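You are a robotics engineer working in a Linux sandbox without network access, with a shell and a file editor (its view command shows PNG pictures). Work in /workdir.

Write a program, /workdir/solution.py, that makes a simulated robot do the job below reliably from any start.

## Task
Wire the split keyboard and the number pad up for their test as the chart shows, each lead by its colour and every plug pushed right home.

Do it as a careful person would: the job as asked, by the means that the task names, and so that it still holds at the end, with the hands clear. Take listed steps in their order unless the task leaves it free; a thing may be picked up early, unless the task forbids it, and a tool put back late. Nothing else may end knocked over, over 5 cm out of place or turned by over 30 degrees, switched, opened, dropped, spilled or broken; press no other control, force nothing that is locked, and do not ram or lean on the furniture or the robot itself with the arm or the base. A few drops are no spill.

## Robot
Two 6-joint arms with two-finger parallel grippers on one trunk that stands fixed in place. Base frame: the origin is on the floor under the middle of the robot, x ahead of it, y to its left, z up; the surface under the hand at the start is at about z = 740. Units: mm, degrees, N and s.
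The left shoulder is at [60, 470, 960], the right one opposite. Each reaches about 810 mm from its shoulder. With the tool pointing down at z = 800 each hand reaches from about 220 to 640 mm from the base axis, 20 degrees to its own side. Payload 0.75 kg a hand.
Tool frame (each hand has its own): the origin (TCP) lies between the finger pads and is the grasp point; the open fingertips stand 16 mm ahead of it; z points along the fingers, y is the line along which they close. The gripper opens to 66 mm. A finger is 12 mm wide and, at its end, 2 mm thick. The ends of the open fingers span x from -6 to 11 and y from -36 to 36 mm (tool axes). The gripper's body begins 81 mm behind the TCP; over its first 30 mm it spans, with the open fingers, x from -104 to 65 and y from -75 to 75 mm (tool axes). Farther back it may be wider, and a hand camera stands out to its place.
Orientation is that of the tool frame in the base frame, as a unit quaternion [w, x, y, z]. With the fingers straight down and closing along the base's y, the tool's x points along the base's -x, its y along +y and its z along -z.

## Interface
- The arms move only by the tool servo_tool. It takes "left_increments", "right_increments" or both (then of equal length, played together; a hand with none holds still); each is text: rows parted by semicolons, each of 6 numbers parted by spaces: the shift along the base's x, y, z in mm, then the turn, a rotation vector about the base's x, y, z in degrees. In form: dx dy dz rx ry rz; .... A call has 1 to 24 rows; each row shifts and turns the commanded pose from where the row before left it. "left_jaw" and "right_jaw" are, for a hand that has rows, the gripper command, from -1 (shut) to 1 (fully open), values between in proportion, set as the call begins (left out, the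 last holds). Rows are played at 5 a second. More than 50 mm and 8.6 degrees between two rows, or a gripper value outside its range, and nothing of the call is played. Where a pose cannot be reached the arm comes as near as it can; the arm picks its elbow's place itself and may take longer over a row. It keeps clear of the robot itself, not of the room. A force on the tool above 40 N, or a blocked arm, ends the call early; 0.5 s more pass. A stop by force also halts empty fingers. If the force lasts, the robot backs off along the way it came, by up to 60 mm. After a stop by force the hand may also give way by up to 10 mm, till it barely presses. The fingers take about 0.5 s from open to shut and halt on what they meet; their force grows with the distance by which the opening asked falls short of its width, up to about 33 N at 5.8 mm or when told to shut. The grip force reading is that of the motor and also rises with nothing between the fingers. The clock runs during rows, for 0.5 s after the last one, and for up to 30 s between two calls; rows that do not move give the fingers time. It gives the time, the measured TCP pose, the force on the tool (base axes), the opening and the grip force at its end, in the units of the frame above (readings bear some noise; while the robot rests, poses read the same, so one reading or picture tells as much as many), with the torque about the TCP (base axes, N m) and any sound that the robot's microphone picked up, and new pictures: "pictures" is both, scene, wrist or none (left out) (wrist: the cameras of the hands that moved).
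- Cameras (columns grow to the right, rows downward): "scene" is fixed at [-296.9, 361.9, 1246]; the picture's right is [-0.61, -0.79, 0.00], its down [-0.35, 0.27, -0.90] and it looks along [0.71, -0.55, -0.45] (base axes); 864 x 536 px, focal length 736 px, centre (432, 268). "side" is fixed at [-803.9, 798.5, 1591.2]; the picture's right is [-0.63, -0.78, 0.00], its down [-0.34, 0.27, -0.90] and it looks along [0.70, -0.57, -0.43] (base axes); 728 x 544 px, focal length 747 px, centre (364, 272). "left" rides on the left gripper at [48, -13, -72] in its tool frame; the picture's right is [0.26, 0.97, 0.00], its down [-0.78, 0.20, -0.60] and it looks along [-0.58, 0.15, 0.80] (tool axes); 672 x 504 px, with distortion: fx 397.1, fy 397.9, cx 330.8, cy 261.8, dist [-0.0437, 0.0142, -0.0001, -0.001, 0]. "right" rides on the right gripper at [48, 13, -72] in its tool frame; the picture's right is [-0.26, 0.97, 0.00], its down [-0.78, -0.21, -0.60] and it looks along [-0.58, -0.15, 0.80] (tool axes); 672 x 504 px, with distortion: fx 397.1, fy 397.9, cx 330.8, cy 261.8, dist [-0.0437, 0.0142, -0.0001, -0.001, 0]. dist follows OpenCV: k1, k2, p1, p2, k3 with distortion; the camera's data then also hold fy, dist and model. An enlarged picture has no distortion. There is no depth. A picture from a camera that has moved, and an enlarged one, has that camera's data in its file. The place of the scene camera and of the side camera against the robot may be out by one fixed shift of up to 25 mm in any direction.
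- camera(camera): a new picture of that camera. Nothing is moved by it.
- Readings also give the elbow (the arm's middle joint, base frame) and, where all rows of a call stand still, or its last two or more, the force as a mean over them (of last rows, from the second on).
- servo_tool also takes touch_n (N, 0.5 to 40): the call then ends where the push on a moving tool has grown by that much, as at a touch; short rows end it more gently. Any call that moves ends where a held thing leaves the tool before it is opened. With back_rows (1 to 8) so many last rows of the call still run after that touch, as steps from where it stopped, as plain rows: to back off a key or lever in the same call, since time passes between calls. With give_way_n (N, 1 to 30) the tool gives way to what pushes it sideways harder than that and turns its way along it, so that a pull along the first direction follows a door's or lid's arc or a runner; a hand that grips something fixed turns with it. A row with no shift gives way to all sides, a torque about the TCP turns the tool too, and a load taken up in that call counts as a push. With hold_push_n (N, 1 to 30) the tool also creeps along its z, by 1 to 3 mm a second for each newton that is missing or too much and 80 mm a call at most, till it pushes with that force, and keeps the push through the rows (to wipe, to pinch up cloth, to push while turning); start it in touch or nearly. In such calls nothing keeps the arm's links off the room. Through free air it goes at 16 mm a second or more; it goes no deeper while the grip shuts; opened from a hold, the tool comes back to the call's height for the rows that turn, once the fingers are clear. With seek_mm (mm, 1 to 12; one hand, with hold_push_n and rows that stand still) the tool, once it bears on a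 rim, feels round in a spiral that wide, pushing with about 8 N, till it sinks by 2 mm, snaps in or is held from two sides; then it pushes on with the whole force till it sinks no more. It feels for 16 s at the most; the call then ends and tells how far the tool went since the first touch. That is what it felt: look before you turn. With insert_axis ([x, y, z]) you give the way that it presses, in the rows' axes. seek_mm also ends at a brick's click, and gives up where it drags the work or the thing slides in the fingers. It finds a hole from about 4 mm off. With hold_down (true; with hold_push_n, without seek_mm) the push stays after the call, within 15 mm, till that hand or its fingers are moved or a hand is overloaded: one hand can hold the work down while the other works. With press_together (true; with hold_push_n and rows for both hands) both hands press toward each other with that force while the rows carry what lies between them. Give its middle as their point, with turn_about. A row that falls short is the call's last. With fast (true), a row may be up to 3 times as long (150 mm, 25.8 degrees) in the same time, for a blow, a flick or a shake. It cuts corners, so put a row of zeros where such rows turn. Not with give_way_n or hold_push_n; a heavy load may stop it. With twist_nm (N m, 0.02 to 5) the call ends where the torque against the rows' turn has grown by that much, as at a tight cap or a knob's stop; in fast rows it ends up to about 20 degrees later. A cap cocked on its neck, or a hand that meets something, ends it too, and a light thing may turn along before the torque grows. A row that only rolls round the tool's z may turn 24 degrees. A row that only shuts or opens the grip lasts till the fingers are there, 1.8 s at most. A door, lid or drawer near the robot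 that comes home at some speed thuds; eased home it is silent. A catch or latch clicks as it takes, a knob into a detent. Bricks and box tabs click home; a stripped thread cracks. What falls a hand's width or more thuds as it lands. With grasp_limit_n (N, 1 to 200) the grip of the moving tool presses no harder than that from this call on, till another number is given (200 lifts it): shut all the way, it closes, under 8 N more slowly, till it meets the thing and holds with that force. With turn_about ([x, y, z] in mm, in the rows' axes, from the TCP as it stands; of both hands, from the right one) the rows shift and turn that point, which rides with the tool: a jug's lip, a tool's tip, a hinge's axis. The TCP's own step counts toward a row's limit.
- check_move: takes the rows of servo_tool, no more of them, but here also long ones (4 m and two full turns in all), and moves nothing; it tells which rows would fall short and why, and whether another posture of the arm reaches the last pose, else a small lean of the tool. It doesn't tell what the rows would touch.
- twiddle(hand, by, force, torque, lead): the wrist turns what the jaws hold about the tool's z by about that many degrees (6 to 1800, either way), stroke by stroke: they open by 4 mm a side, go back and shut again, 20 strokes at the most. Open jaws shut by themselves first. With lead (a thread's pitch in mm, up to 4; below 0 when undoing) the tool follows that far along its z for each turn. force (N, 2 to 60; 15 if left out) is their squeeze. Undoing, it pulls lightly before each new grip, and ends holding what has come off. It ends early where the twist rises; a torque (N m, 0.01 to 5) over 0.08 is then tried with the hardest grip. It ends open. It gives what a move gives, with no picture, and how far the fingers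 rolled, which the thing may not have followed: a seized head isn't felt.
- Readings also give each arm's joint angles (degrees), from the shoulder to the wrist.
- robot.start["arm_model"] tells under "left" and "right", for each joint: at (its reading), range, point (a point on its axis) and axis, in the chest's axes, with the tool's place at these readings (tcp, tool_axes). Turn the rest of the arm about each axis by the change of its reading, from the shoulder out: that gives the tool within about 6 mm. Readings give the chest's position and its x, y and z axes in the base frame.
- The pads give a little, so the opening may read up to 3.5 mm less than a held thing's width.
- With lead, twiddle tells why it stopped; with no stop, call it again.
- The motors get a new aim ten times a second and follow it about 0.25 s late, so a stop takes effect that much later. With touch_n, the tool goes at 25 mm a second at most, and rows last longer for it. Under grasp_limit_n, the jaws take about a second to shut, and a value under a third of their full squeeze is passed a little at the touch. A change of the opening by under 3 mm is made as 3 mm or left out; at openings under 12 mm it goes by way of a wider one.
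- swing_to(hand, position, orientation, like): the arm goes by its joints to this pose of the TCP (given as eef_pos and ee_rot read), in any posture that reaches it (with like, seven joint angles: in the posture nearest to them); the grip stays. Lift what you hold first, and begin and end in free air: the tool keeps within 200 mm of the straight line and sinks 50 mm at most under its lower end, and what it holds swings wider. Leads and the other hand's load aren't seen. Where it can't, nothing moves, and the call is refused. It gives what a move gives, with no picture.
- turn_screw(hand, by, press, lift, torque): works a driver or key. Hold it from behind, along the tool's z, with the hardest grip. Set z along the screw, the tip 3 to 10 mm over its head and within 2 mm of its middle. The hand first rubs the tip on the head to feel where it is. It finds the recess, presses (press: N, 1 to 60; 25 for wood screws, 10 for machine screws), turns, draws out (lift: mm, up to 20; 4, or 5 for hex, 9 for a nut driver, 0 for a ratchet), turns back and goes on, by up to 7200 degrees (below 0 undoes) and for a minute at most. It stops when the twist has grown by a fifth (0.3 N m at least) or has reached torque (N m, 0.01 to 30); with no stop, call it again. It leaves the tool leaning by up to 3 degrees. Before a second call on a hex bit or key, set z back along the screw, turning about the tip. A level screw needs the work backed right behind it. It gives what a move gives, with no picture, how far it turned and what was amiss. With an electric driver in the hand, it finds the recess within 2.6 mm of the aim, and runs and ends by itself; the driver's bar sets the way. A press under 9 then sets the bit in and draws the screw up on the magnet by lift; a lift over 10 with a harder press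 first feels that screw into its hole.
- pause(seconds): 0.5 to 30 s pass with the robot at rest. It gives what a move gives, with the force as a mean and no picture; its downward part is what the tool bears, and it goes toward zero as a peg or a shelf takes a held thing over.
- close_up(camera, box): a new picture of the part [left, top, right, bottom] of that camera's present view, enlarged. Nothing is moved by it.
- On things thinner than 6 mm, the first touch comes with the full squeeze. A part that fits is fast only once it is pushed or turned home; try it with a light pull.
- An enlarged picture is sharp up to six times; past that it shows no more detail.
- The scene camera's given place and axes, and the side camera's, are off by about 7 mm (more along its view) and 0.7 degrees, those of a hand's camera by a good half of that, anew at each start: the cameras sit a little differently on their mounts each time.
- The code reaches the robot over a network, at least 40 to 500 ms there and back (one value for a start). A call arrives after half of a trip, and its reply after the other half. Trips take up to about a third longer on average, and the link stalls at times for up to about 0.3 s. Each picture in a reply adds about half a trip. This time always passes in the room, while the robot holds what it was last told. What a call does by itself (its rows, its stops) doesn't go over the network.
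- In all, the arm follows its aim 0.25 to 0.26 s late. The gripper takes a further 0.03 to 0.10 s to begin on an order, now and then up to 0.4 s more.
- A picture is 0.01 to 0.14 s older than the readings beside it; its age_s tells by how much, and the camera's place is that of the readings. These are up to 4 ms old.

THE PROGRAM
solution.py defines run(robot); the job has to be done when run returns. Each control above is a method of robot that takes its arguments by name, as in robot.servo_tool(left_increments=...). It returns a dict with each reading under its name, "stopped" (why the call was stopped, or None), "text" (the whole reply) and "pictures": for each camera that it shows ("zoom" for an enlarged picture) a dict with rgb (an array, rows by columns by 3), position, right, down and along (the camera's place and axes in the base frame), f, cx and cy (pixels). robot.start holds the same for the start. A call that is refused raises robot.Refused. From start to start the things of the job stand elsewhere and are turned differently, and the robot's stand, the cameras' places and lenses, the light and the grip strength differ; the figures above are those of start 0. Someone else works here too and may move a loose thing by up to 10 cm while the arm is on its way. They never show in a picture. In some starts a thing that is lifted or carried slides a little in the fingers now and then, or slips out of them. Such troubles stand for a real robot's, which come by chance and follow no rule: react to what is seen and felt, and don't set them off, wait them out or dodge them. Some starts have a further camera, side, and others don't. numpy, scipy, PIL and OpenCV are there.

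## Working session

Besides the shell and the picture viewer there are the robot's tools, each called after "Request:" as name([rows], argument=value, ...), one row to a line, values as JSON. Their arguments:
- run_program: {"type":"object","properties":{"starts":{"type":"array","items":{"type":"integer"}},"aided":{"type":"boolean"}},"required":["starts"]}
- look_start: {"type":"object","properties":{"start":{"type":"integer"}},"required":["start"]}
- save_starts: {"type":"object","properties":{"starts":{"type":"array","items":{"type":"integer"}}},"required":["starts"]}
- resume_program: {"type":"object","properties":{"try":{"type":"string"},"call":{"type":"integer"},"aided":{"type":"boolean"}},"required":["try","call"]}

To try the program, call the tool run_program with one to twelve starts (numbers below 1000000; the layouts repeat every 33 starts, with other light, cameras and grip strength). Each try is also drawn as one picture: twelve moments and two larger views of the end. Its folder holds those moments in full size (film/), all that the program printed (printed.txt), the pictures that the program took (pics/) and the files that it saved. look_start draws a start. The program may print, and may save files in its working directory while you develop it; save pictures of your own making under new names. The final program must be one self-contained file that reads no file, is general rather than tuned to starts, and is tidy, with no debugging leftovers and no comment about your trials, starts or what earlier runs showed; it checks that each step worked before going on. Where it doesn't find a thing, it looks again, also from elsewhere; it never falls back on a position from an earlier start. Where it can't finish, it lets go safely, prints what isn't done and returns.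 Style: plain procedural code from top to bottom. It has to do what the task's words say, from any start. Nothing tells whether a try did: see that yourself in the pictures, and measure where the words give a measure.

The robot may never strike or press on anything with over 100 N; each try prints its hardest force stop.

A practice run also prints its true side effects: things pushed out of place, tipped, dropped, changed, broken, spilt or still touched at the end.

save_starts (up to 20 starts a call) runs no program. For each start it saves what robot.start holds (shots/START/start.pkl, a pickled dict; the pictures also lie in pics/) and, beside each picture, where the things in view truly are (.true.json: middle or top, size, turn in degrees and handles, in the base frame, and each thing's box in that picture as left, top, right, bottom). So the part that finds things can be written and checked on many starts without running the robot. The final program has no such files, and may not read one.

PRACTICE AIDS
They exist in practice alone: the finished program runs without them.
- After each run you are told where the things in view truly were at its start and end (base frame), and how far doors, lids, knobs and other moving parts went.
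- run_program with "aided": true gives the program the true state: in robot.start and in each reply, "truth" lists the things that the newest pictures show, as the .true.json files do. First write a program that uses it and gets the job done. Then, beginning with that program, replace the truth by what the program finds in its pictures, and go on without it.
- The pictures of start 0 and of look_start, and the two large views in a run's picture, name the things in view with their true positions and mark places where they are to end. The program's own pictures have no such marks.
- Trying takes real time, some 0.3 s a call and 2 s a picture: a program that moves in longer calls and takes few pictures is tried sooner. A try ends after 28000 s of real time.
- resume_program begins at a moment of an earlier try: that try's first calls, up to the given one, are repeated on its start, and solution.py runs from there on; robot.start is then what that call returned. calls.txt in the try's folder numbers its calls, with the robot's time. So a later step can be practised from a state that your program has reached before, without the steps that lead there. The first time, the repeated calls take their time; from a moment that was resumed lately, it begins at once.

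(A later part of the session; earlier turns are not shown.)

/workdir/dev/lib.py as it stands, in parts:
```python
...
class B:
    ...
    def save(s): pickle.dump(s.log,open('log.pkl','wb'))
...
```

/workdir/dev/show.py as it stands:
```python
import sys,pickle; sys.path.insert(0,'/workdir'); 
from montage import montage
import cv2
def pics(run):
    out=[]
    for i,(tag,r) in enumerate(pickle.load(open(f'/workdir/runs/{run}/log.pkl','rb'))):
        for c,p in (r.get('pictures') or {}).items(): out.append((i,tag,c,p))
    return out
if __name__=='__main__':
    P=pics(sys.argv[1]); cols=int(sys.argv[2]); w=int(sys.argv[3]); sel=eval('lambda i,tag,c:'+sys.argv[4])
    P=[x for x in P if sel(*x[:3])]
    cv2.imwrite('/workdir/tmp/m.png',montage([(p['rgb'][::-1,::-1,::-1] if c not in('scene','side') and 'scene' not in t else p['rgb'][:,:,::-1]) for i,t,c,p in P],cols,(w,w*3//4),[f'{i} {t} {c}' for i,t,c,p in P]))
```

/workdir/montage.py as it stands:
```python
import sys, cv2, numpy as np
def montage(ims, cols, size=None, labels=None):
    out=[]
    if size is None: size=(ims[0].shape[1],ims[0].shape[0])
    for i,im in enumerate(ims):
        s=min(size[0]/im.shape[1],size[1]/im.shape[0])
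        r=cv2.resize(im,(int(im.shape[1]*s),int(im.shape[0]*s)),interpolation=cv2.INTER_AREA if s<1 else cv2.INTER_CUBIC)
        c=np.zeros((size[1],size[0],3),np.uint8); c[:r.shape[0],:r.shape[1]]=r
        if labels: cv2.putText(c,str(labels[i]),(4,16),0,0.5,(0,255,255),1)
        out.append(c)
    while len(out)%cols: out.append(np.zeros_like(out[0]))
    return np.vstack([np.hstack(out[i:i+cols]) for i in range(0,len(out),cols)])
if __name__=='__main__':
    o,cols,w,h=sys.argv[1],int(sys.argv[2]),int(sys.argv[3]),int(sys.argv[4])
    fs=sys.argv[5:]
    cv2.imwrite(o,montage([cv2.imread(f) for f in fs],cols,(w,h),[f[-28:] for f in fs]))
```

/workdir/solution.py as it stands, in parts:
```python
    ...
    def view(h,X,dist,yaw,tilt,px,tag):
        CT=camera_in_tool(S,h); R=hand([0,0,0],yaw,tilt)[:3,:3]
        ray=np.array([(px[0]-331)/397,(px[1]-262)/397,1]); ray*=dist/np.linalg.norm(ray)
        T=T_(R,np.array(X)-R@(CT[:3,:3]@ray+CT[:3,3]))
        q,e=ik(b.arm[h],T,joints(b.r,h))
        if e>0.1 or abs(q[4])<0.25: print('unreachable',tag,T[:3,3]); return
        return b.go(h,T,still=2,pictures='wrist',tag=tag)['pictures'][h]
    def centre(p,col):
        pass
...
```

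View /workdir/tmp/m.png

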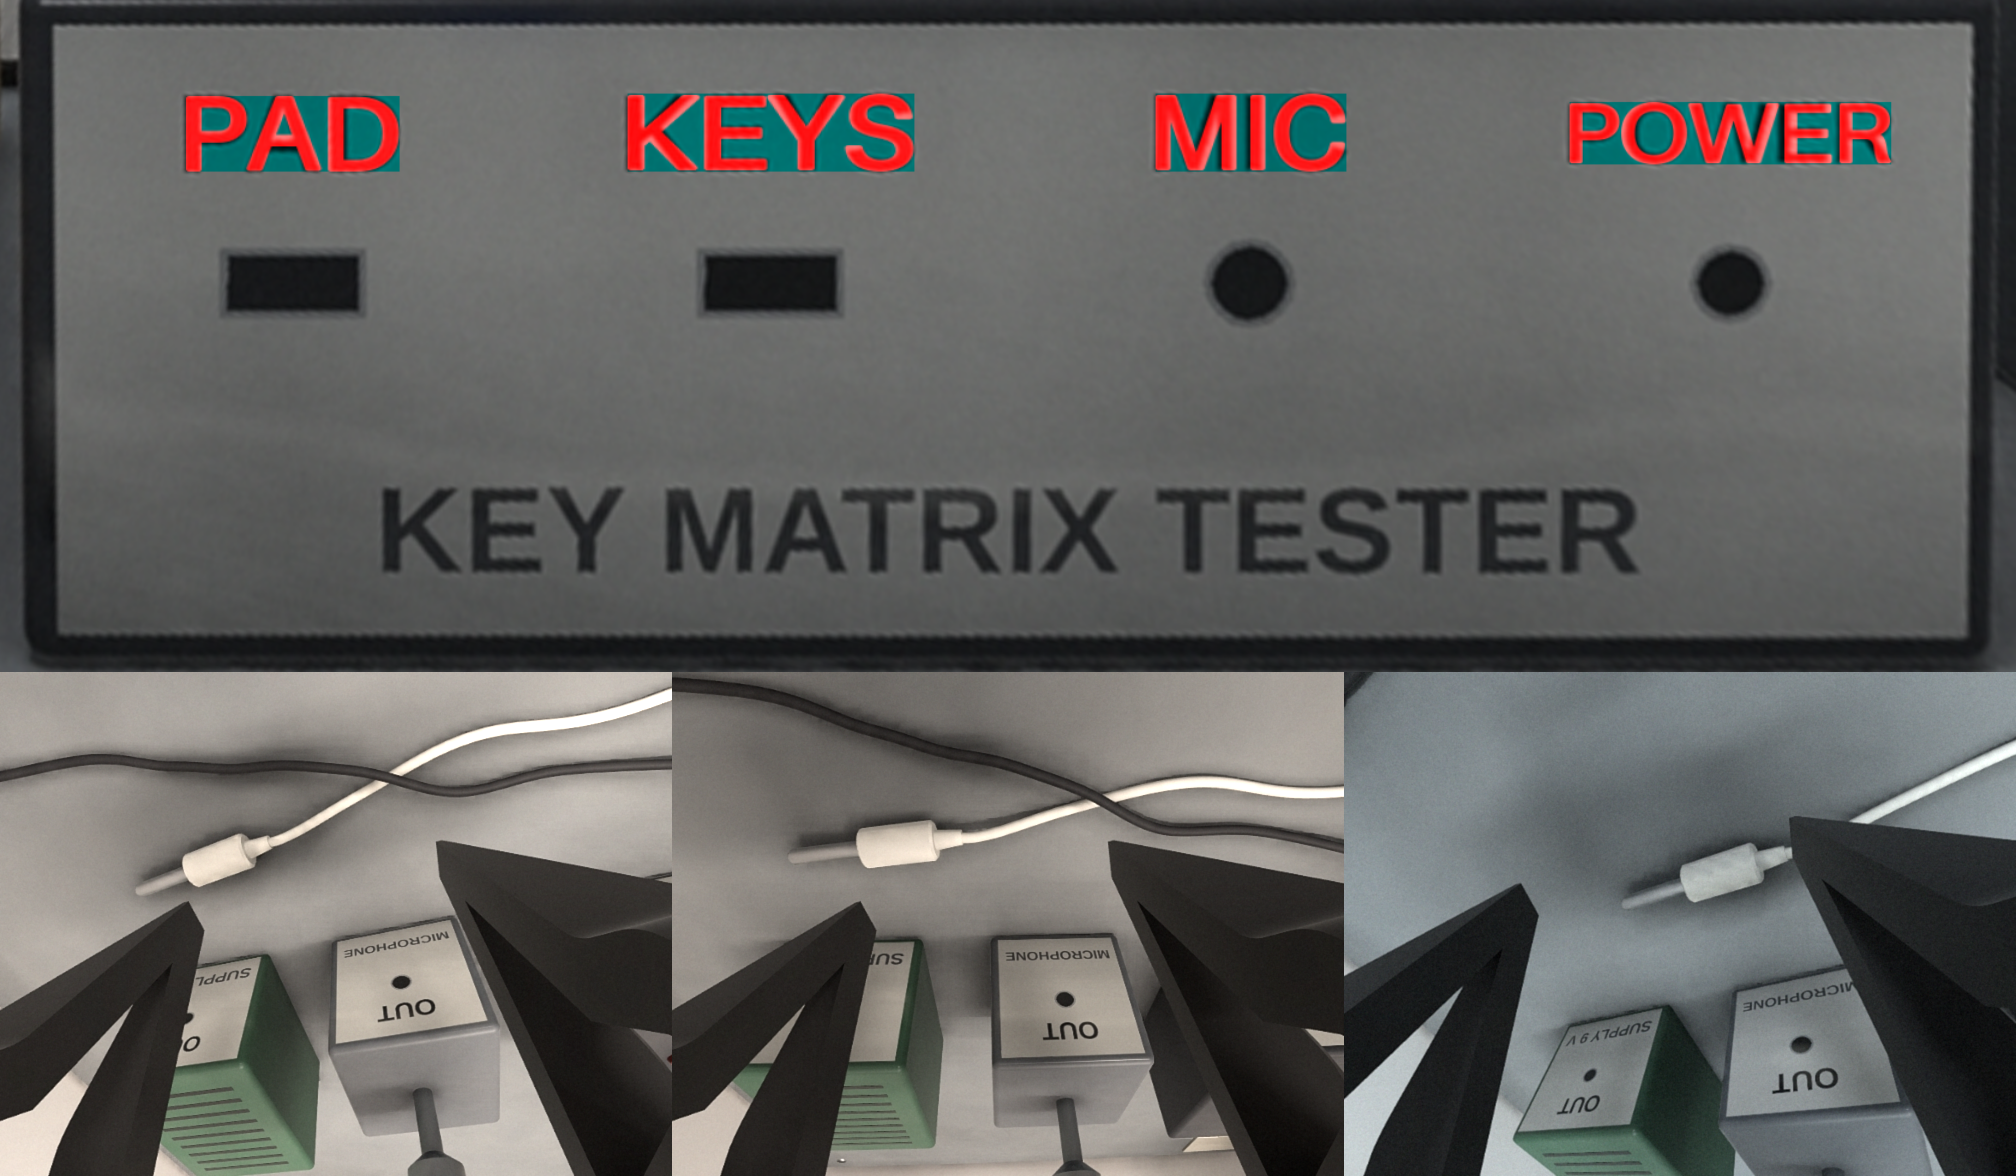

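```bash
cd /workdir; cat > dev/faces.py <<'EOF'
import functools, itertools
import cv2
import numpy as np
from PIL import Image, ImageDraw, ImageFont
from scipy.optimize import least_squares
from scipy.spatial.transform import Rotation

# ---------------------------------------------------------------- geometry

def turn(vector):
    return Rotation.from_rotvec(vector).as_matrix()

def turn_vector(matrix):
    return Rotation.from_matrix(matrix).as_rotvec()

def frame(axes=np.eye(3), origin=(0, 0, 0)):
    pose = np.eye(4)
    pose[:3, :3], pose[:3, 3] = axes, origin
    return pose

def nudge(step):
    return frame(turn(step[3:]), step[:3])

def place(pose, points):
    return np.asarray(points, float) @ pose[:3, :3].T + pose[:3, 3]

def moved(pose, shift):
    return frame(pose[:3, :3], pose[:3, 3] + shift)

inverse = np.linalg.inv
norm = np.linalg.norm

def make_view(picture):
    axes = np.array([picture['right'], picture['down'], picture['along']]).T
    return {'rgb': picture['rgb'],
            'grey': picture['rgb'].astype(np.float32).mean(axis=2),
            'pose': frame(Rotation.from_matrix(axes).as_matrix(), picture['position']),
            'focal': np.array([picture['f'], picture.get('fy', picture['f'])]),
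            'centre': np.array([picture['cx'], picture['cy']]),
            'dist': np.array(picture.get('dist', np.zeros(5)), float)}

def pixels(view, points):
    local = place(inverse(view['pose']), points)
    flat = np.clip(local[..., :2] / np.maximum(local[..., 2:], 1.0), -2, 2)
    x, y = flat[..., 0], flat[..., 1]
    k1, k2, p1, p2, k3 = view['dist']
    r2 = x * x + y * y
    radial = 1 + r2 * (k1 + r2 * (k2 + r2 * k3))
    bent = np.stack([x * radial + 2 * p1 * x * y + p2 * (r2 + 2 * x * x),
                     y * radial + p1 * (r2 + 2 * y * y) + 2 * p2 * x * y], -1)
    return bent * view['focal'] + view['centre']

def sample(image, spots):
    return cv2.remap(image, spots.astype(np.float32), None, cv2.INTER_LINEAR)

# ---------------------------------------------------------------- faces
MOUTHS = {'small jack': (5.0, 5.0), 'large jack': (7.85, 7.85), 'power': (7.0, 7.0),
          'narrow usb': (9.9, 4.1), 'wide usb': (13.6, 6.0)}
FACES = {
    'right half': {'sockets': {'LINK': ('small jack', 35)}, 'screws': 55,
                   'words': [('LINK', 20, 0, 13.8, 4.5)]},
    'left half': {'sockets': {'LINK': ('small jack', -35), 'USB': ('narrow usb', 35)}, 'screws': 55,
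                  'words': [('LINK', -20, 0, 13.8, 4.5), ('USB', 20, 0, 13.6, 4.6)]},
    'number pad': {'sockets': {'USB': ('narrow usb', 10)}, 'screws': 41,
                   'words': [('USB', -5, 0, 13.6, 4.6)]},
    'tester': {'sockets': {'PAD': ('wide usb', -75), 'KEYS': ('wide usb', -25),
                           'MIC': ('large jack', 25), 'POWER': ('power', 75)}, 'plate': (100, -26.4, 37.4),
               'words': [('PAD', -74.8, -15.6, 22.25, 7.9), ('KEYS', -24.9, -15.6, 29.9, 8.1),
                         ('MIC', 25, -15.6, 19.9, 8.1), ('POWER', 75, -15.6, 33.5, 6.5),
                         ('KEY', -52.7, 25.8, 24.9, 8.6), ('MATRIX', -12.1, 25.8, 46.75, 8.6),
                         ('TESTER', 40.5, 25.8, 50, 8.7)]},
    'microphone': {'sockets': {'OUT': ('large jack', 0)}, 'plate': (30, -26.4, 37.4),
                   'words': [('OUT', 0, -15.6, 24, 8.1), ('MICROPHONE', 0, 25.8, 52, 5.6)]},
    'supply': {'sockets': {'OUT': ('power', 0)}, 'plate': (35, -26.4, 37.4),
               'words': [('OUT', 0, -15.6, 24, 8.1), ('SUPPLY', -8, 25.8, 42, 7.5)]},
}
FINE = 6.0

def spot(across, down, depth=0.0):
    return np.array([depth, -across, -down], float)

def face_marks(name):
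    face, marks = FACES[name], []

    def add(centre, ink, error, kind):
        ink = cv2.GaussianBlur(ink.astype(np.float32), (0, 0), 0.25 * FINE)
        marks.append({'centre': centre, 'look': -ink, 'weight': np.eye(2) / error, 'kind': kind})

    def canvas(width, height):
        return np.meshgrid(*[np.arange(-int(s * FINE / 2), int(s * FINE / 2) + 1) / FINE for s in (width, height)])

    def soft(inside):
        return np.clip(inside * FINE + 0.5, 0, 1)

    def oval(width, height, margin):
        u, v = canvas(width + 2 * margin, height + 2 * margin)
        return soft((1 - np.hypot(2 * u / width, 2 * v / height)) * height / 2)

    for text, across, down, width, height in face['words']:
        sheet = Image.new('L', (90 * len(text), 130))
        ImageDraw.Draw(sheet).text((10, 10), text, 255, ImageFont.load_default(80), stroke_width=2)
        size = (int(width * FINE / 2) * 2 + 1, int(height * FINE / 2) * 2 + 1)
        ink = np.array(sheet.crop(sheet.getbbox()).resize(size, Image.BOX)) / 255
        add(spot(across, down), np.pad(ink, int(1.5 * FINE)), 0.25, text)
    for label, (kind, across) in face['sockets'].items():
        width, height = MOUTHS[kind]
        u, v = canvas(width + 5, height + 5)
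        slot = soft(width / 2 - abs(u)) * soft(height / 2 - abs(v))
        add(spot(across, 0), slot if 'usb' in kind else oval(width, height, 2.5), 0.08, 'hole ' + label)
    if 'screws' in face:
        for side, depth in itertools.product((-1, 1), (5, 99)):
            add(spot(side * face['screws'], -11.5, depth), oval(4.5, 3.0 if depth < 50 else 2.0, 1.3), 0.1, 'screw%d%d' % (side, depth))
    else:
        half, top, bottom = face['plate']
        u, v = canvas(8, 8)
        for side, (level, end) in itertools.product((-1, 1), ((top, -1), (bottom, 1))):
            add(spot(side * (half - 2), level - 2 * end), 1 - soft(2 - side * u) * soft(2 - end * v), 0.1, 'corner%d%d' % (side, end))
    return marks

def flatten(view, pose, centre, half_size, density):
    """The picture as it falls on a plane parallel to the face, around centre."""
    u, v = np.meshgrid(*[np.arange(-n, n + 1) / density for n in half_size])
    points = centre + np.stack([0 * u, -u, -v], -1)
    return sample(view['grey'], pixels(view, place(pose, points)))

def likeness(view, pose, mark, reach, density=FINE):
    look = mark['look']
    half = np.array(look.shape[::-1]) // 2
    if density != FINE:
        half = np.ceil(half * density / FINE).astype(int)
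        look = cv2.resize(look, tuple(2 * half + 1), interpolation=cv2.INTER_AREA)
    seen = flatten(view, pose, mark['centre'], half + np.round(np.array(reach) * density).astype(int), density)
    score = cv2.matchTemplate(seen, look, cv2.TM_CCOEFF_NORMED)
    dot = cv2.matchTemplate(seen, look - look.mean(), cv2.TM_CCORR) / (look.std() * look.size)
    return score * np.clip(dot / 3, 0, 1)

def peak(score):
    row, col = np.unravel_index(np.argmax(score), score.shape)
    at = np.array([col, row], float)
    for axis, line in enumerate((score[row], score[:, col])):
        i = int(at[axis])
        if 0 < i < len(line) - 1:
            at[axis] += 0.5 * (line[i - 1] - line[i + 1]) / (line[i - 1] - 2 * line[i] + line[i + 1] - 1e-9)
    return at - np.array(score.shape[::-1]) // 2, score[row, col]

def vote(view, pose, marks, reach, density, slack):
    size = 2 * int(slack * density) + 1
    total = sum(cv2.dilate(np.clip(likeness(view, pose, m, reach, density) - 0.3, 0, 1) ** 2, np.ones((size, size)))
                * m['look'].size ** 0.25 for m in marks)
    shift, score = peak(cv2.blur(total, (size, size)))
    return pose @ frame(origin=spot(*shift / density)), score / sum(0.49 * m['look'].size ** 0.25 for m in marks)

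def fit_face(view, pose, marks, reaches, least, doubt, prior=None):
    prior = pose if prior is None else prior
    eye = view['pose'][:3, 3]
    for reach in reaches:
        found = [(m, *peak(likeness(view, pose, m, (reach, reach)))) for m in marks]
        found = [(m, shift / FINE, score) for m, shift, score in found if score > least]
        if not found:
            return pose, []
        centres = np.array([m['centre'] for m, _, _ in found])
        weights = np.array([m['weight'] for m, _, _ in found]) * min(1, 1.0 / reach)
        seen = place(pose, [m['centre'] + spot(*shift) for m, shift, _ in found])

        def misses(step):
            back = inverse(prior @ nudge(step))
            start, rays = place(back, eye), (seen - eye) @ back[:3, :3].T
            hits = start + rays * (centres[:, :1] - start[0]) / rays[:, :1]
            return (centres - hits)[:, 1:]

        def cost(step):
            off = np.einsum('nij,nj->ni', weights, misses(step))
            size = (off ** 2).sum(1, keepdims=True) / 4 + 1e-9
            return np.r_[(off * np.sqrt(np.log1p(size) / size)).ravel(), step / doubt]

        now = inverse(prior) @ pose
        step = least_squares(cost, np.r_[now[:3, 3], turn_vector(now[:3, :3])], x_scale=doubt).x
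        pose = prior @ nudge(step)
    return pose, [(m, miss, score) for (m, _, score), miss in zip(found, misses(step))]

def seek_face(view, name, guess, spread):
    marks = face_marks(name)
    near = [m for m in marks if m['centre'][0] < 50]
    eye = view['pose'][:3, 3]
    ray = guess[:3, 3] - eye
    steps = int(np.ceil(spread[0] / ray[0] / 0.07))
    tried = [vote(view, moved(guess, ray * (np.exp(0.07 * k) - 1)) @ frame(turn([roll, 0, 0])), near, spread[1:], 1.5, 1.0)
             for k in range(-steps, steps + 1) for roll in np.radians([-6, -3, 0, 3, 6])]
    tried.sort(key=lambda t: -t[1])
    doubt = np.r_[20, 20, 20, np.radians([4, 4, 7])]
    best = None
    for pose, score in tried[:3]:
        prior = frame(guess[:3, :3], pose[:3, 3])
        pose, _ = fit_face(view, pose, near, (3, 2), 0.55, doubt, prior)
        pose, found = fit_face(view, pose, marks, (8, 2, 1), 0.55, doubt, prior) if len(near) < len(marks) else fit_face(view, pose, marks, (1.5, 1), 0.55, doubt, prior)
        quality = sum(s for m, miss, s in found if norm(miss) < 0.7) / len(marks)
        if best is None or quality > best[1]:
            best = pose, quality, found
    return best
EOF
cat > dev/t1.py <<'EOF'
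import sys; sys.path.insert(0,'/workdir/dev')
from faces import *
from show import pics, montage
import pickle,time
np.set_printoptions(precision=2,suppress=True,linewidth=200)
NAMES={'rh':('right half',-10,143),'lh':('left half',0,0),'pad':('number pad',0,-131),'tester':('tester',0,-315),'mic':('microphone',0,-490),'psu':('supply',0,-590)}
KB={0:(522,25),1:(522,75),19:(522,75),26:(522,75)}
out=[];ims=[]
for run in ('006_start1','006_start19','006_start26','004_start0','004_start19','004_start26','005_start0'):
    s=int(run.split('start')[1])
    P=pics(run)
    for i,tag,c,p in P:
        if tag not in NAMES or c!='zoom': continue
        v=make_view(p)
        for t in ([tag] if tag not in('mic','psu') else ['mic','psu']):
            name,dx,dy=NAMES[t]
            g=frame(origin=[KB[s][0]-52+dx,KB[s][1]+dy,776])
            px=pixels(v,g[:3,3])
            if not (0<px[0]<672 and 0<px[1]<506): continue
            t0=time.time(); pose,q,found=seek_face(v,name,g,(30,40,30))
            print(run,i,name,'q %.2f'%q,pose[:3,3],np.degrees(turn_vector(pose[:3,:3])),len(found),'%.1fs'%(time.time()-t0))
            out.append((run,i,name,pose,q,[(m['kind'],miss,s) for m,miss,s in found]))
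pickle.dump(out,open('/workdir/tmp/t1.pkl','wb'))
EOF
python3 dev/t1.py > tmp/t1.txt; sort -k3,4 -s tmp/t1.txt | awk 'NR%2==0' | cut -c1-120
```

```text
006_start1 14 left half q 0.77 [469.27  83.52 776.42] [-0.25  1.81  1.86] 7 0.5s
006_start19 12 left half q 0.87 [464.31  72.92 771.73] [-2.23  2.71 -1.  ] 8 0.6s
006_start19 16 left half q 0.76 [466.94  76.36 766.96] [-0.19  5.21  0.69] 7 0.5s
006_start26 14 left half q 0.78 [458.94  76.34 776.59] [-2.36  2.94  2.82] 7 0.5s
004_start0 8 left half q 0.65 [471.94  22.92 780.18] [ 2.14 -0.57 -1.  ] 6 0.5s
004_start0 12 left half q 0.63 [468.91  22.37 778.1 ] [ 1.09  1.37 -2.29] 6 0.6s
004_start19 10 left half q 0.81 [468.21  83.56 770.35] [-0.1   2.61  0.04] 7 0.5s
004_start26 8 left half q 0.69 [461.78  69.3  783.44] [-3.01  2.55  2.41] 6 0.6s
004_start26 12 left half q 0.65 [460.12  76.08 784.11] [-3.2   4.56  2.79] 6 0.5s
006_start1 53 microphone q 0.52 [ 477.46 -396.93  768.39] [2.36 2.2  0.55] 6 0.7s
006_start19 53 microphone q 0.66 [ 477.35 -401.27  779.31] [-1.56  1.01  0.16] 6 0.7s
006_start26 47 microphone q 0.40 [ 485.84 -407.58  765.9 ] [3.21 3.66 1.62] 5 0.7s
006_start26 53 microphone q 0.53 [ 483.62 -401.02  769.71] [1.69 1.35 0.47] 6 0.7s
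004_start0 29 microphone q 0.40 [ 475.02 -462.11  773.32] [ 0.26  4.03 -3.57] 7 0.9s
004_start0 33 microphone q 0.67 [ 474.65 -450.67  772.9 ] [ 3.32  2.29 -2.67] 7 0.6s
004_start0 37 microphone q 0.55 [ 473.34 -456.8   780.92] [-0.01  0.29 -0.81] 4 0.7s
004_start0 41 microphone q 0.48 [ 477.89 -447.78  774.73] [ 2.5   2.73 -3.46] 5 0.7s
004_start19 29 microphone q 0.81 [ 475.42 -404.48  785.43] [-0.27  0.97  2.02] 7 0.7s
004_start19 33 microphone q 0.55 [ 478.03 -397.4   781.57] [-0.03  3.56  1.12] 7 0.6s
004_start19 37 microphone q 0.81 [ 475.03 -397.47  782.66] [0.8  2.36 3.11] 7 0.7s
004_start19 41 microphone q 0.81 [ 474.94 -397.83  782.76] [0.87 2.21 3.06] 7 0.5s
004_start26 31 microphone q 0.51 [ 486.86 -415.27  774.52] [0.42 5.55 0.85] 7 0.6s
004_start26 35 microphone q 0.67 [ 488.46 -409.45  775.15] [0.2  2.24 0.06] 6 0.6s
004_start26 39 microphone q 0.65 [ 486.74 -408.87  776.41] [ 0.64  0.56 -0.38] 7 0.6s
005_start0 120 microphone q 0.67 [ 472.29 -460.27  775.93] [ 0.73  1.65 -3.08] 7 0.6s
005_start0 124 microphone q 0.42 [ 476.28 -457.7   775.72] [ 1.97  4.24 -2.31] 7 0.6s
005_start0 128 microphone q 0.38 [ 469.31 -455.24  781.66] [ 0.7  -1.31  0.62] 3 0.5s
006_start1 35 number pad q 0.73 [467.63 -64.9  772.85] [1.29 3.36 2.42] 5 0.4s
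006_start1 39 number pad q 0.77 [469.77 -69.47 772.19] [0.57 2.91 1.56] 5 0.3s
006_start19 37 number pad q 0.70 [463.84 -50.03 789.75] [-0.65 -1.67 -0.32] 5 0.3s
006_start26 35 number pad q 0.72 [473.88 -58.21 776.7 ] [1.21 1.42 1.35] 5 0.4s
006_start26 39 number pad q 0.73 [474.59 -58.99 777.99] [-0.87  4.23 -2.19] 5 0.3s
004_start0 17 number pad q 0.59 [ 462.61 -103.18  781.14] [ 1.61 -3.02 -6.74] 4 0.4s
004_start19 14 number pad q 0.57 [468.87 -42.75 773.27] [-1.86  0.86 -2.83] 5 0.4s
004_start19 19 number pad q 0.60 [465.64 -51.87 787.71] [-1.2  -1.33 -0.84] 4 0.3s
004_start26 17 number pad q 0.72 [474.12 -66.6  777.9 ] [0.33 3.85 1.63] 5 0.4s
006_start1 6 right half q 0.56 [436.7  224.87 774.41] [-0.36  0.08 -1.26] 5 0.4s
006_start1 10 right half q 0.82 [439.1  227.18 773.21] [-0.08 -0.11 -1.14] 6 0.4s
006_start19 8 right half q 0.77 [452.31 215.9  770.57] [-0.91  2.05  1.46] 5 0.4s
006_start26 6 right half q 0.84 [447.46 214.61 782.93] [-3.07  1.75  2.82] 6 0.3s
006_start26 10 right half q 0.75 [446.56 217.82 778.32] [-2.78  2.05  2.86] 5 0.3s
004_start0 4 right half q 0.44 [448.85 163.15 780.16] [ 1.32 -0.43 -4.53] 3 0.4s
004_start19 2 right half q 0.84 [451.36 210.09 772.8 ] [-2.07  1.77  1.18] 6 0.4s
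004_start19 6 right half q 0.56 [454.96 213.67 777.53] [0.31 2.6  3.02] 4 0.4s
004_start26 4 right half q 0.77 [443.67 224.59 776.52] [-2.4   2.34  3.22] 5 0.4s
004_start0 37 supply q 0.65 [ 468.76 -564.02  780.13] [ 1.88  0.7  -1.45] 7 0.8s
004_start0 41 supply q 0.41 [ 476.67 -558.03  766.64] [ 4.85  6.75 -2.16] 3 0.7s
005_start0 126 supply q 0.48 [ 470.93 -563.22  775.47] [ 2.81  2.12 -0.83] 6 0.6s
005_start0 130 supply q 0.42 [ 481.56 -564.5   769.6 ] [ 3.84 11.17 -5.52] 4 0.6s
006_start1 43 tester q 0.67 [ 476.61 -245.92  763.34] [-1.08  3.14  0.02] 14 1.0s
006_start19 41 tester q 0.62 [ 480.63 -240.49  784.07] [-1.41 -1.71 -0.09] 14 1.2s
006_start19 45 tester q 0.68 [ 481.27 -236.16  784.76] [-1.11 -1.05 -0.09] 12 1.0s
006_start26 43 tester q 0.67 [ 483.17 -241.57  769.4 ] [0.09 1.77 0.33] 14 1.0s
004_start0 21 tester q 0.61 [ 471.09 -293.91  777.14] [-0.15 -0.46 -4.57] 11 1.3s
004_start0 25 tester q 0.61 [ 474.14 -281.24  775.42] [ 2.27  0.98 -3.66] 10 1.4s
004_start19 21 tester q 0.68 [ 478.   -238.15  785.48] [-1.47 -1.22  0.01] 12 1.3s
004_start19 25 tester q 0.61 [ 473.72 -231.37  781.34] [-0.67 -0.73  0.06] 10 1.2s
004_start26 21 tester q 0.67 [ 480.03 -235.55  769.51] [1.53 1.14 0.76] 12 1.2s
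004_start26 25 tester q 0.60 [ 485.16 -236.65  775.48] [-0.01  0.22 -0.29] 10 1.2s
```

```bash
cd /workdir; cat > dev/t2.py <<'EOF'
import sys; sys.path.insert(0,'/workdir/dev')
from faces import *
from show import pics, montage
import pickle,collections
np.set_printoptions(precision=2,suppress=True,linewidth=200)
out=pickle.load(open('/workdir/tmp/t1.pkl','rb'))
PP={r:{x[0]:x[3] for x in pics(r)} for r in {o[0] for o in out}}
ims=[]
for name in FACES:
    acc=[];res=collections.defaultdict(list)
    for run,i,n,pose,q,found in out:
        if n!=name or q<0.45: continue
        v=make_view(PP[run][i]); 
        for k,miss,s in found: res[k].append(np.r_[miss,s])
        half=(int(110*6),int(42*6)) if name=='tester' else (int(65*6),int(42*6))
        im=flatten(v,pose,np.zeros(3),half,6.); m=np.median(im[half[1]-30:half[1]+30,half[0]-100:half[0]+100]); im=im/max(m,1); im[im==0]=np.nan; acc.append(im)
    print(name,len(acc),'; '.join(f"{k} n{len(r)} {np.median(r,0)}" for k,r in res.items()))
    im=np.nan_to_num(np.nanmedian(acc,0)); np.save(f'/workdir/tmp/tex_{name}.npy',im)
    im=cv2.cvtColor(np.clip(im*170,0,255).astype(np.uint8),cv2.COLOR_GRAY2BGR)
    for u in range(-110,111,10):
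        for w in range(-40,41,10): cv2.drawMarker(im,(half[0]+u*6,half[1]+w*6),(0,255,0) if u or w else (0,0,255),0,5)
    ims.append(im)
cv2.imwrite('/workdir/tmp/m.png',np.vstack([np.hstack([ims[2][130:380],ims[1][130:380]]),np.hstack([ims[4],ims[5]])]))
EOF
python3 dev/t2.py 2>/dev/null
```

```text
right half 15 LINK n15 [-0.12 -0.29  0.89]; hole LINK n15 [0.02 0.01 0.98]; screw-199 n6 [-0.07  0.02  0.79]; screw15 n15 [-0.02  0.02  0.78]; screw199 n9 [ 0.01 -0.01  0.92]; screw-15 n14 [-0.    0.01  0.74]
left half 18 LINK n18 [-0.07 -0.28  0.87]; USB n18 [-0.14 -0.2   0.91]; hole LINK n18 [-0.07  0.02  0.98]; hole USB n18 [ 0.05 -0.01  0.97]; screw-15 n18 [0.15 0.03 0.75]; screw-199 n8 [-0.01  0.03  0.7 ]; screw15 n16 [-0.01  0.06  0.83]; screw199 n12 [-0.01 -0.01  0.94]
number pad 18 USB n18 [-0.18 -0.19  0.9 ]; hole USB n18 [0.04 0.   0.98]; screw-15 n17 [-0.02  0.01  0.84]; screw-199 n8 [ 0.01 -0.    0.86]; screw15 n18 [-0.04  0.02  0.8 ]; screw199 n6 [-0.   -0.    0.65]
tester 21 PAD n21 [-0.13 -0.22  0.9 ]; KEYS n21 [-0.06 -0.47  0.91]; MIC n21 [-0.12 -0.43  0.91]; POWER n12 [-0.3  -0.27  0.87]; KEY n21 [-0.06  0.18  0.8 ]; MATRIX n21 [-0.58  0.26  0.73]; TESTER n21 [-0.59  0.19  0.92]; hole PAD n21 [0.   0.07 0.98]; hole KEYS n21 [0.03 0.03 0.98]; hole MIC n21 [0.02 0.02 0.99]; hole POWER n17 [ 0.03 -0.    0.99]; corner-1-1 n15 [-0.03 -0.9   0.99]; corner-11 n20 [ 0.04 -0.07  0.99]; corner11 n7 [-0.02 -0.06  0.97]; corner1-1 n8 [-0.15 -0.79  0.99]
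microphone 31 OUT n28 [0.01 0.11 0.92]; MICROPHONE n28 [-0.2   0.44  0.79]; hole OUT n30 [-0.    0.05  0.98]; corner-1-1 n22 [-0.01 -0.06  0.98]; corner-11 n30 [ 0.06 -0.02  0.99]; corner11 n30 [-0.02 -0.02  0.99]; corner1-1 n27 [ 0.02 -0.04  0.95]
supply 3 OUT n3 [-0.26  0.1   0.77]; SUPPLY n2 [-0.52  0.3   0.83]; hole OUT n3 [-0.02  0.39  0.97]; corner-1-1 n3 [ 0.01 -0.02  0.99]; corner-11 n3 [ 0.99 -0.36  0.98]; corner1-1 n2 [ 0.02 -0.03  0.78]; corner11 n1 [-0.01 -0.02  0.94]
```

View /workdir/tmp/m.png

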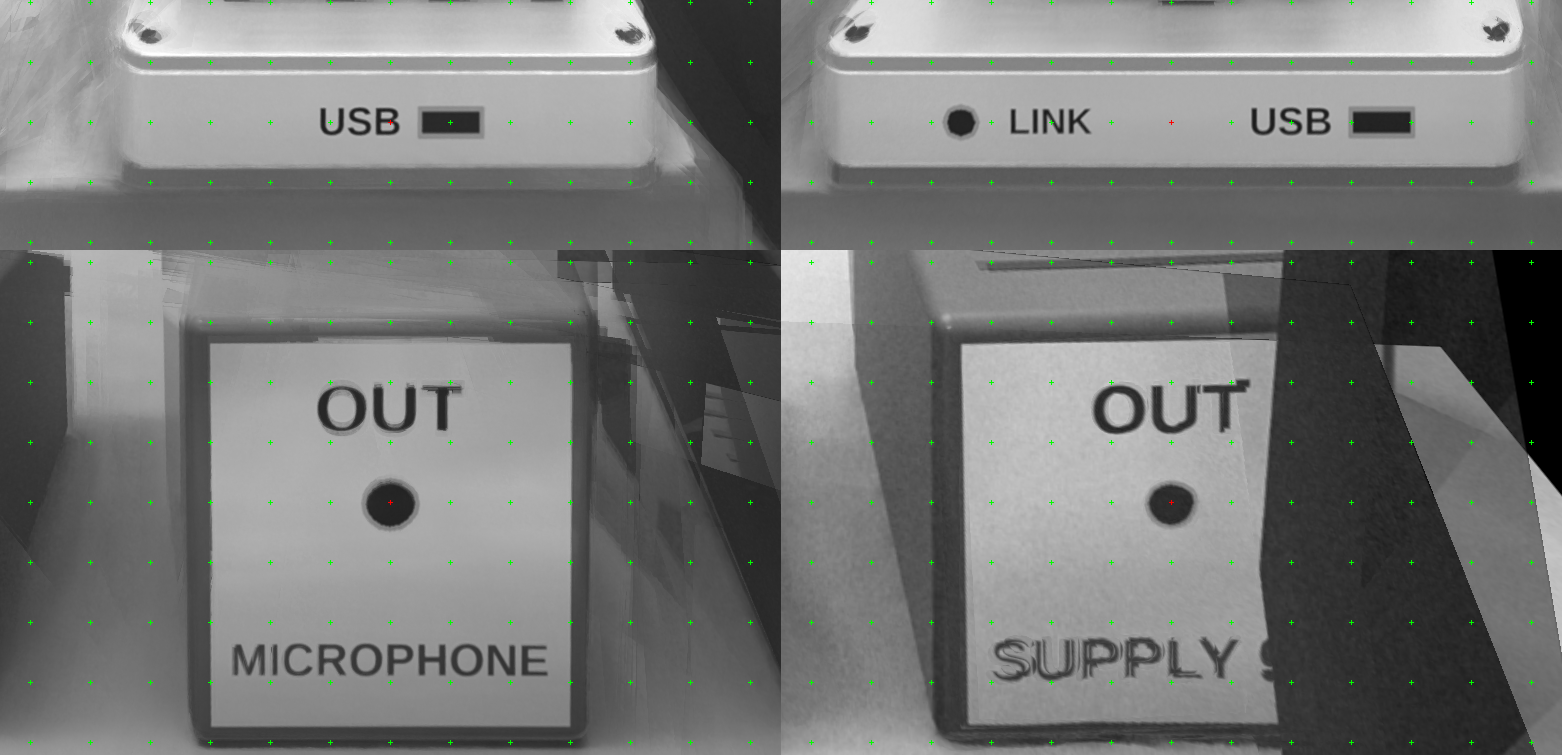

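```bash
cd /workdir; ls; cat dev/kin.py; cat dev/lib.py
```

```text
dev
montage.py
pics
runs
shots
solution.py
start0
tmp
import numpy as np
from scipy.spatial.transform import Rotation as Rot
J6=[0,1,3,4,5,6]
def rv(v): return Rot.from_rotvec(v).as_matrix()
def logr(R): return Rot.from_matrix(R).as_rotvec()
def T_(R,p):
    T=np.eye(4); T[:3,:3]=R; T[:3,3]=p; return T
def pose(r,h):
    q=r[h+'_ee_rot']
    return T_(Rot.from_quat([q[1],q[2],q[3],q[0]]).as_matrix(),r[h+'_eef_pos'])
def arm(start,h):
    m=start['arm_model'][h]
    ax=np.array(m['axis'])[J6]; ax/=np.linalg.norm(ax,axis=1)[:,None]
    c=np.array(start['chest position'])
    return dict(at=np.radians(m['at'])[J6],axis=ax,point=np.array(m['point'])[J6]+c,T=T_(Rot.from_matrix(np.array(m['tool_axes']).T).as_matrix(),np.array(m['tcp'])+c),range=np.radians(m['range'])[J6])
def fk(a,q):
    T=np.eye(4); ax=[];pt=[]
    for i in range(6):
        ax.append(T[:3,:3]@a['axis'][i]); pt.append(T[:3,:3]@a['point'][i]+T[:3,3])
        R=rv(a['axis'][i]*(q[i]-a['at'][i]))
        T=T@T_(R,a['point'][i]-R@a['point'][i])
    T=T@a['T']
    ax=np.array(ax);pt=np.array(pt)
    return T,np.vstack([np.cross(ax,T[:3,3]-pt).T,ax.T])
def dpose(T1,T0): return np.r_[T1[:3,3]-T0[:3,3],logr(T1[:3,:3]@T0[:3,:3].T)]
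def ik(a,T,q):
    q=np.array(q,float)
    W=np.array([1,1,1,200,200,200.])
    for _ in range(60):
        T0,J=fk(a,q); e=dpose(T,T0)*W; J=J*W[:,None]
        d=np.linalg.solve(J.T@J+np.eye(6)*(1+np.linalg.norm(e)*10),J.T@e)
        q=np.clip(q+d,a['range'][:,0],a['range'][:,1])
        if np.linalg.norm(e)<1e-3: break
    return q,np.linalg.norm(e)
def joints(r,h): return np.radians(r[h+'_joint angles'])[J6]
import numpy as np, time, pickle, cv2
from kin import *
np.set_printoptions(precision=2,suppress=True,linewidth=200)
DOWN=np.diag([-1.,1,-1])
def hand(p,yaw=0,tilt=0,roll=0):
    return T_(rv([0,0,np.radians(yaw)])@rv([np.radians(roll),0,0])@rv([0,-np.radians(tilt),0])@DOWN,p)
class B:
    def __init__(s,robot,start0=None):
        s.robot=robot; s.r=robot.start; s.log=[('start',robot.start)]
        S=start0 or robot.start
        s.arm={h:arm(S,h) for h in ('left','right')}
        s.cmd={h:pose(robot.start,h) for h in ('left','right')}
        s.truth={}
        s.note(robot.start)
    def note(s,r):
        for t in r.get('truth') or []:
            s.truth[(t['name'],)+tuple(t['centre'])]=t
    def play(s,h,Ts,still=0,jaw=None,tag='',**kw):
        rows=[];T0=s.cmd[h]
        for T in Ts:
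            d=dpose(T,T0); d[3:]=np.degrees(d[3:]); rows.append(' '.join('%.4f'%v for v in d)); T0=T
        rows+=['0 0 0 0 0 0']*still
        a={h+'_increments':';'.join(rows)}
        if jaw is not None: a[h+'_jaw']=jaw
        t=time.time()
        r=s.robot.servo_tool(**a,**kw); s.cmd[h]=T0; s.r=r; s.note(r)
        r['cmd']=T0; r['hand']=h
        e=dpose(pose(r,h),T0); e[3:]=np.degrees(e[3:])
        extra=[l for l in r['text'].split('\n') if not l.startswith(('time','left_','right_','chest','left joints','right joints'))]
        print(tag,h,T0[:3,3],'err',e,'F',r.get(h+'_mean force',r[h+'_force']),'w',r[h+'_width'],r['stopped'] or '','t',r['time'],'real %.1f'%(time.time()-t),*extra,flush=True)
        s.log.append((tag,r))
        return r
    def go(s,h,T,step=40,still=0,**kw):
        T0=s.cmd[h]; d=dpose(T,T0)
        n=int(max(1,np.ceil(np.linalg.norm(d[:3])/step),np.ceil(np.degrees(np.linalg.norm(d[3:]))/8)))
        Ts=[T_(rv(d[3:]*k/n)@T0[:3,:3],T0[:3,3]+d[:3]*k/n) for k in range(1,n+1)]
        while len(Ts)+still>24:
            s.play(h,Ts[:20]); Ts=Ts[20:]
        return s.play(h,Ts,still=still,**kw)
    def look(s,h,tag=''):
        r=s.robot.camera(camera=h); s.note(r); r['hand']=h; s.log.append((tag,r)); return r['pictures'][h]
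    def zoom(s,h,c,z,tag=''):
        w,hh=672/z,504/z
        x=min(max(c[0]-w/2,0),672-w); y=min(max(c[1]-hh/2,0),504-hh)
        r=s.robot.close_up(camera=h,box=[int(x),int(y),int(x+w),int(y+hh)]); s.note(r); r['hand']=h; s.log.append((tag,r)); return r['pictures']['zoom']
    def save(s): pickle.dump(s.log,open('log.pkl','wb'))
def camT(p): 
    return T_(Rot.from_matrix(np.array([p['right'],p['down'],p['along']]).T).as_matrix(),p['position'])
def Kof(p): return np.array([[p['f'],0,p['cx']],[0,p.get('fy',p['f']),p['cy']],[0,0,1.]])
def proj(p,X,C=None):
    C=camT(p) if C is None else C
    Xc=(np.atleast_2d(X)-C[:3,3])@C[:3,:3]
    return cv2.projectPoints(Xc.astype(float),np.zeros(3),np.zeros(3),Kof(p),np.array(p.get('dist',np.zeros(5)),float))[0][:,0]
def camera_in_tool(S,h): return np.linalg.inv(pose(S,h))@camT(S['pictures'][h])
import builtins,sys
def quiet():
    f=open('out.txt','w',buffering=1); sys.stdout=f
```

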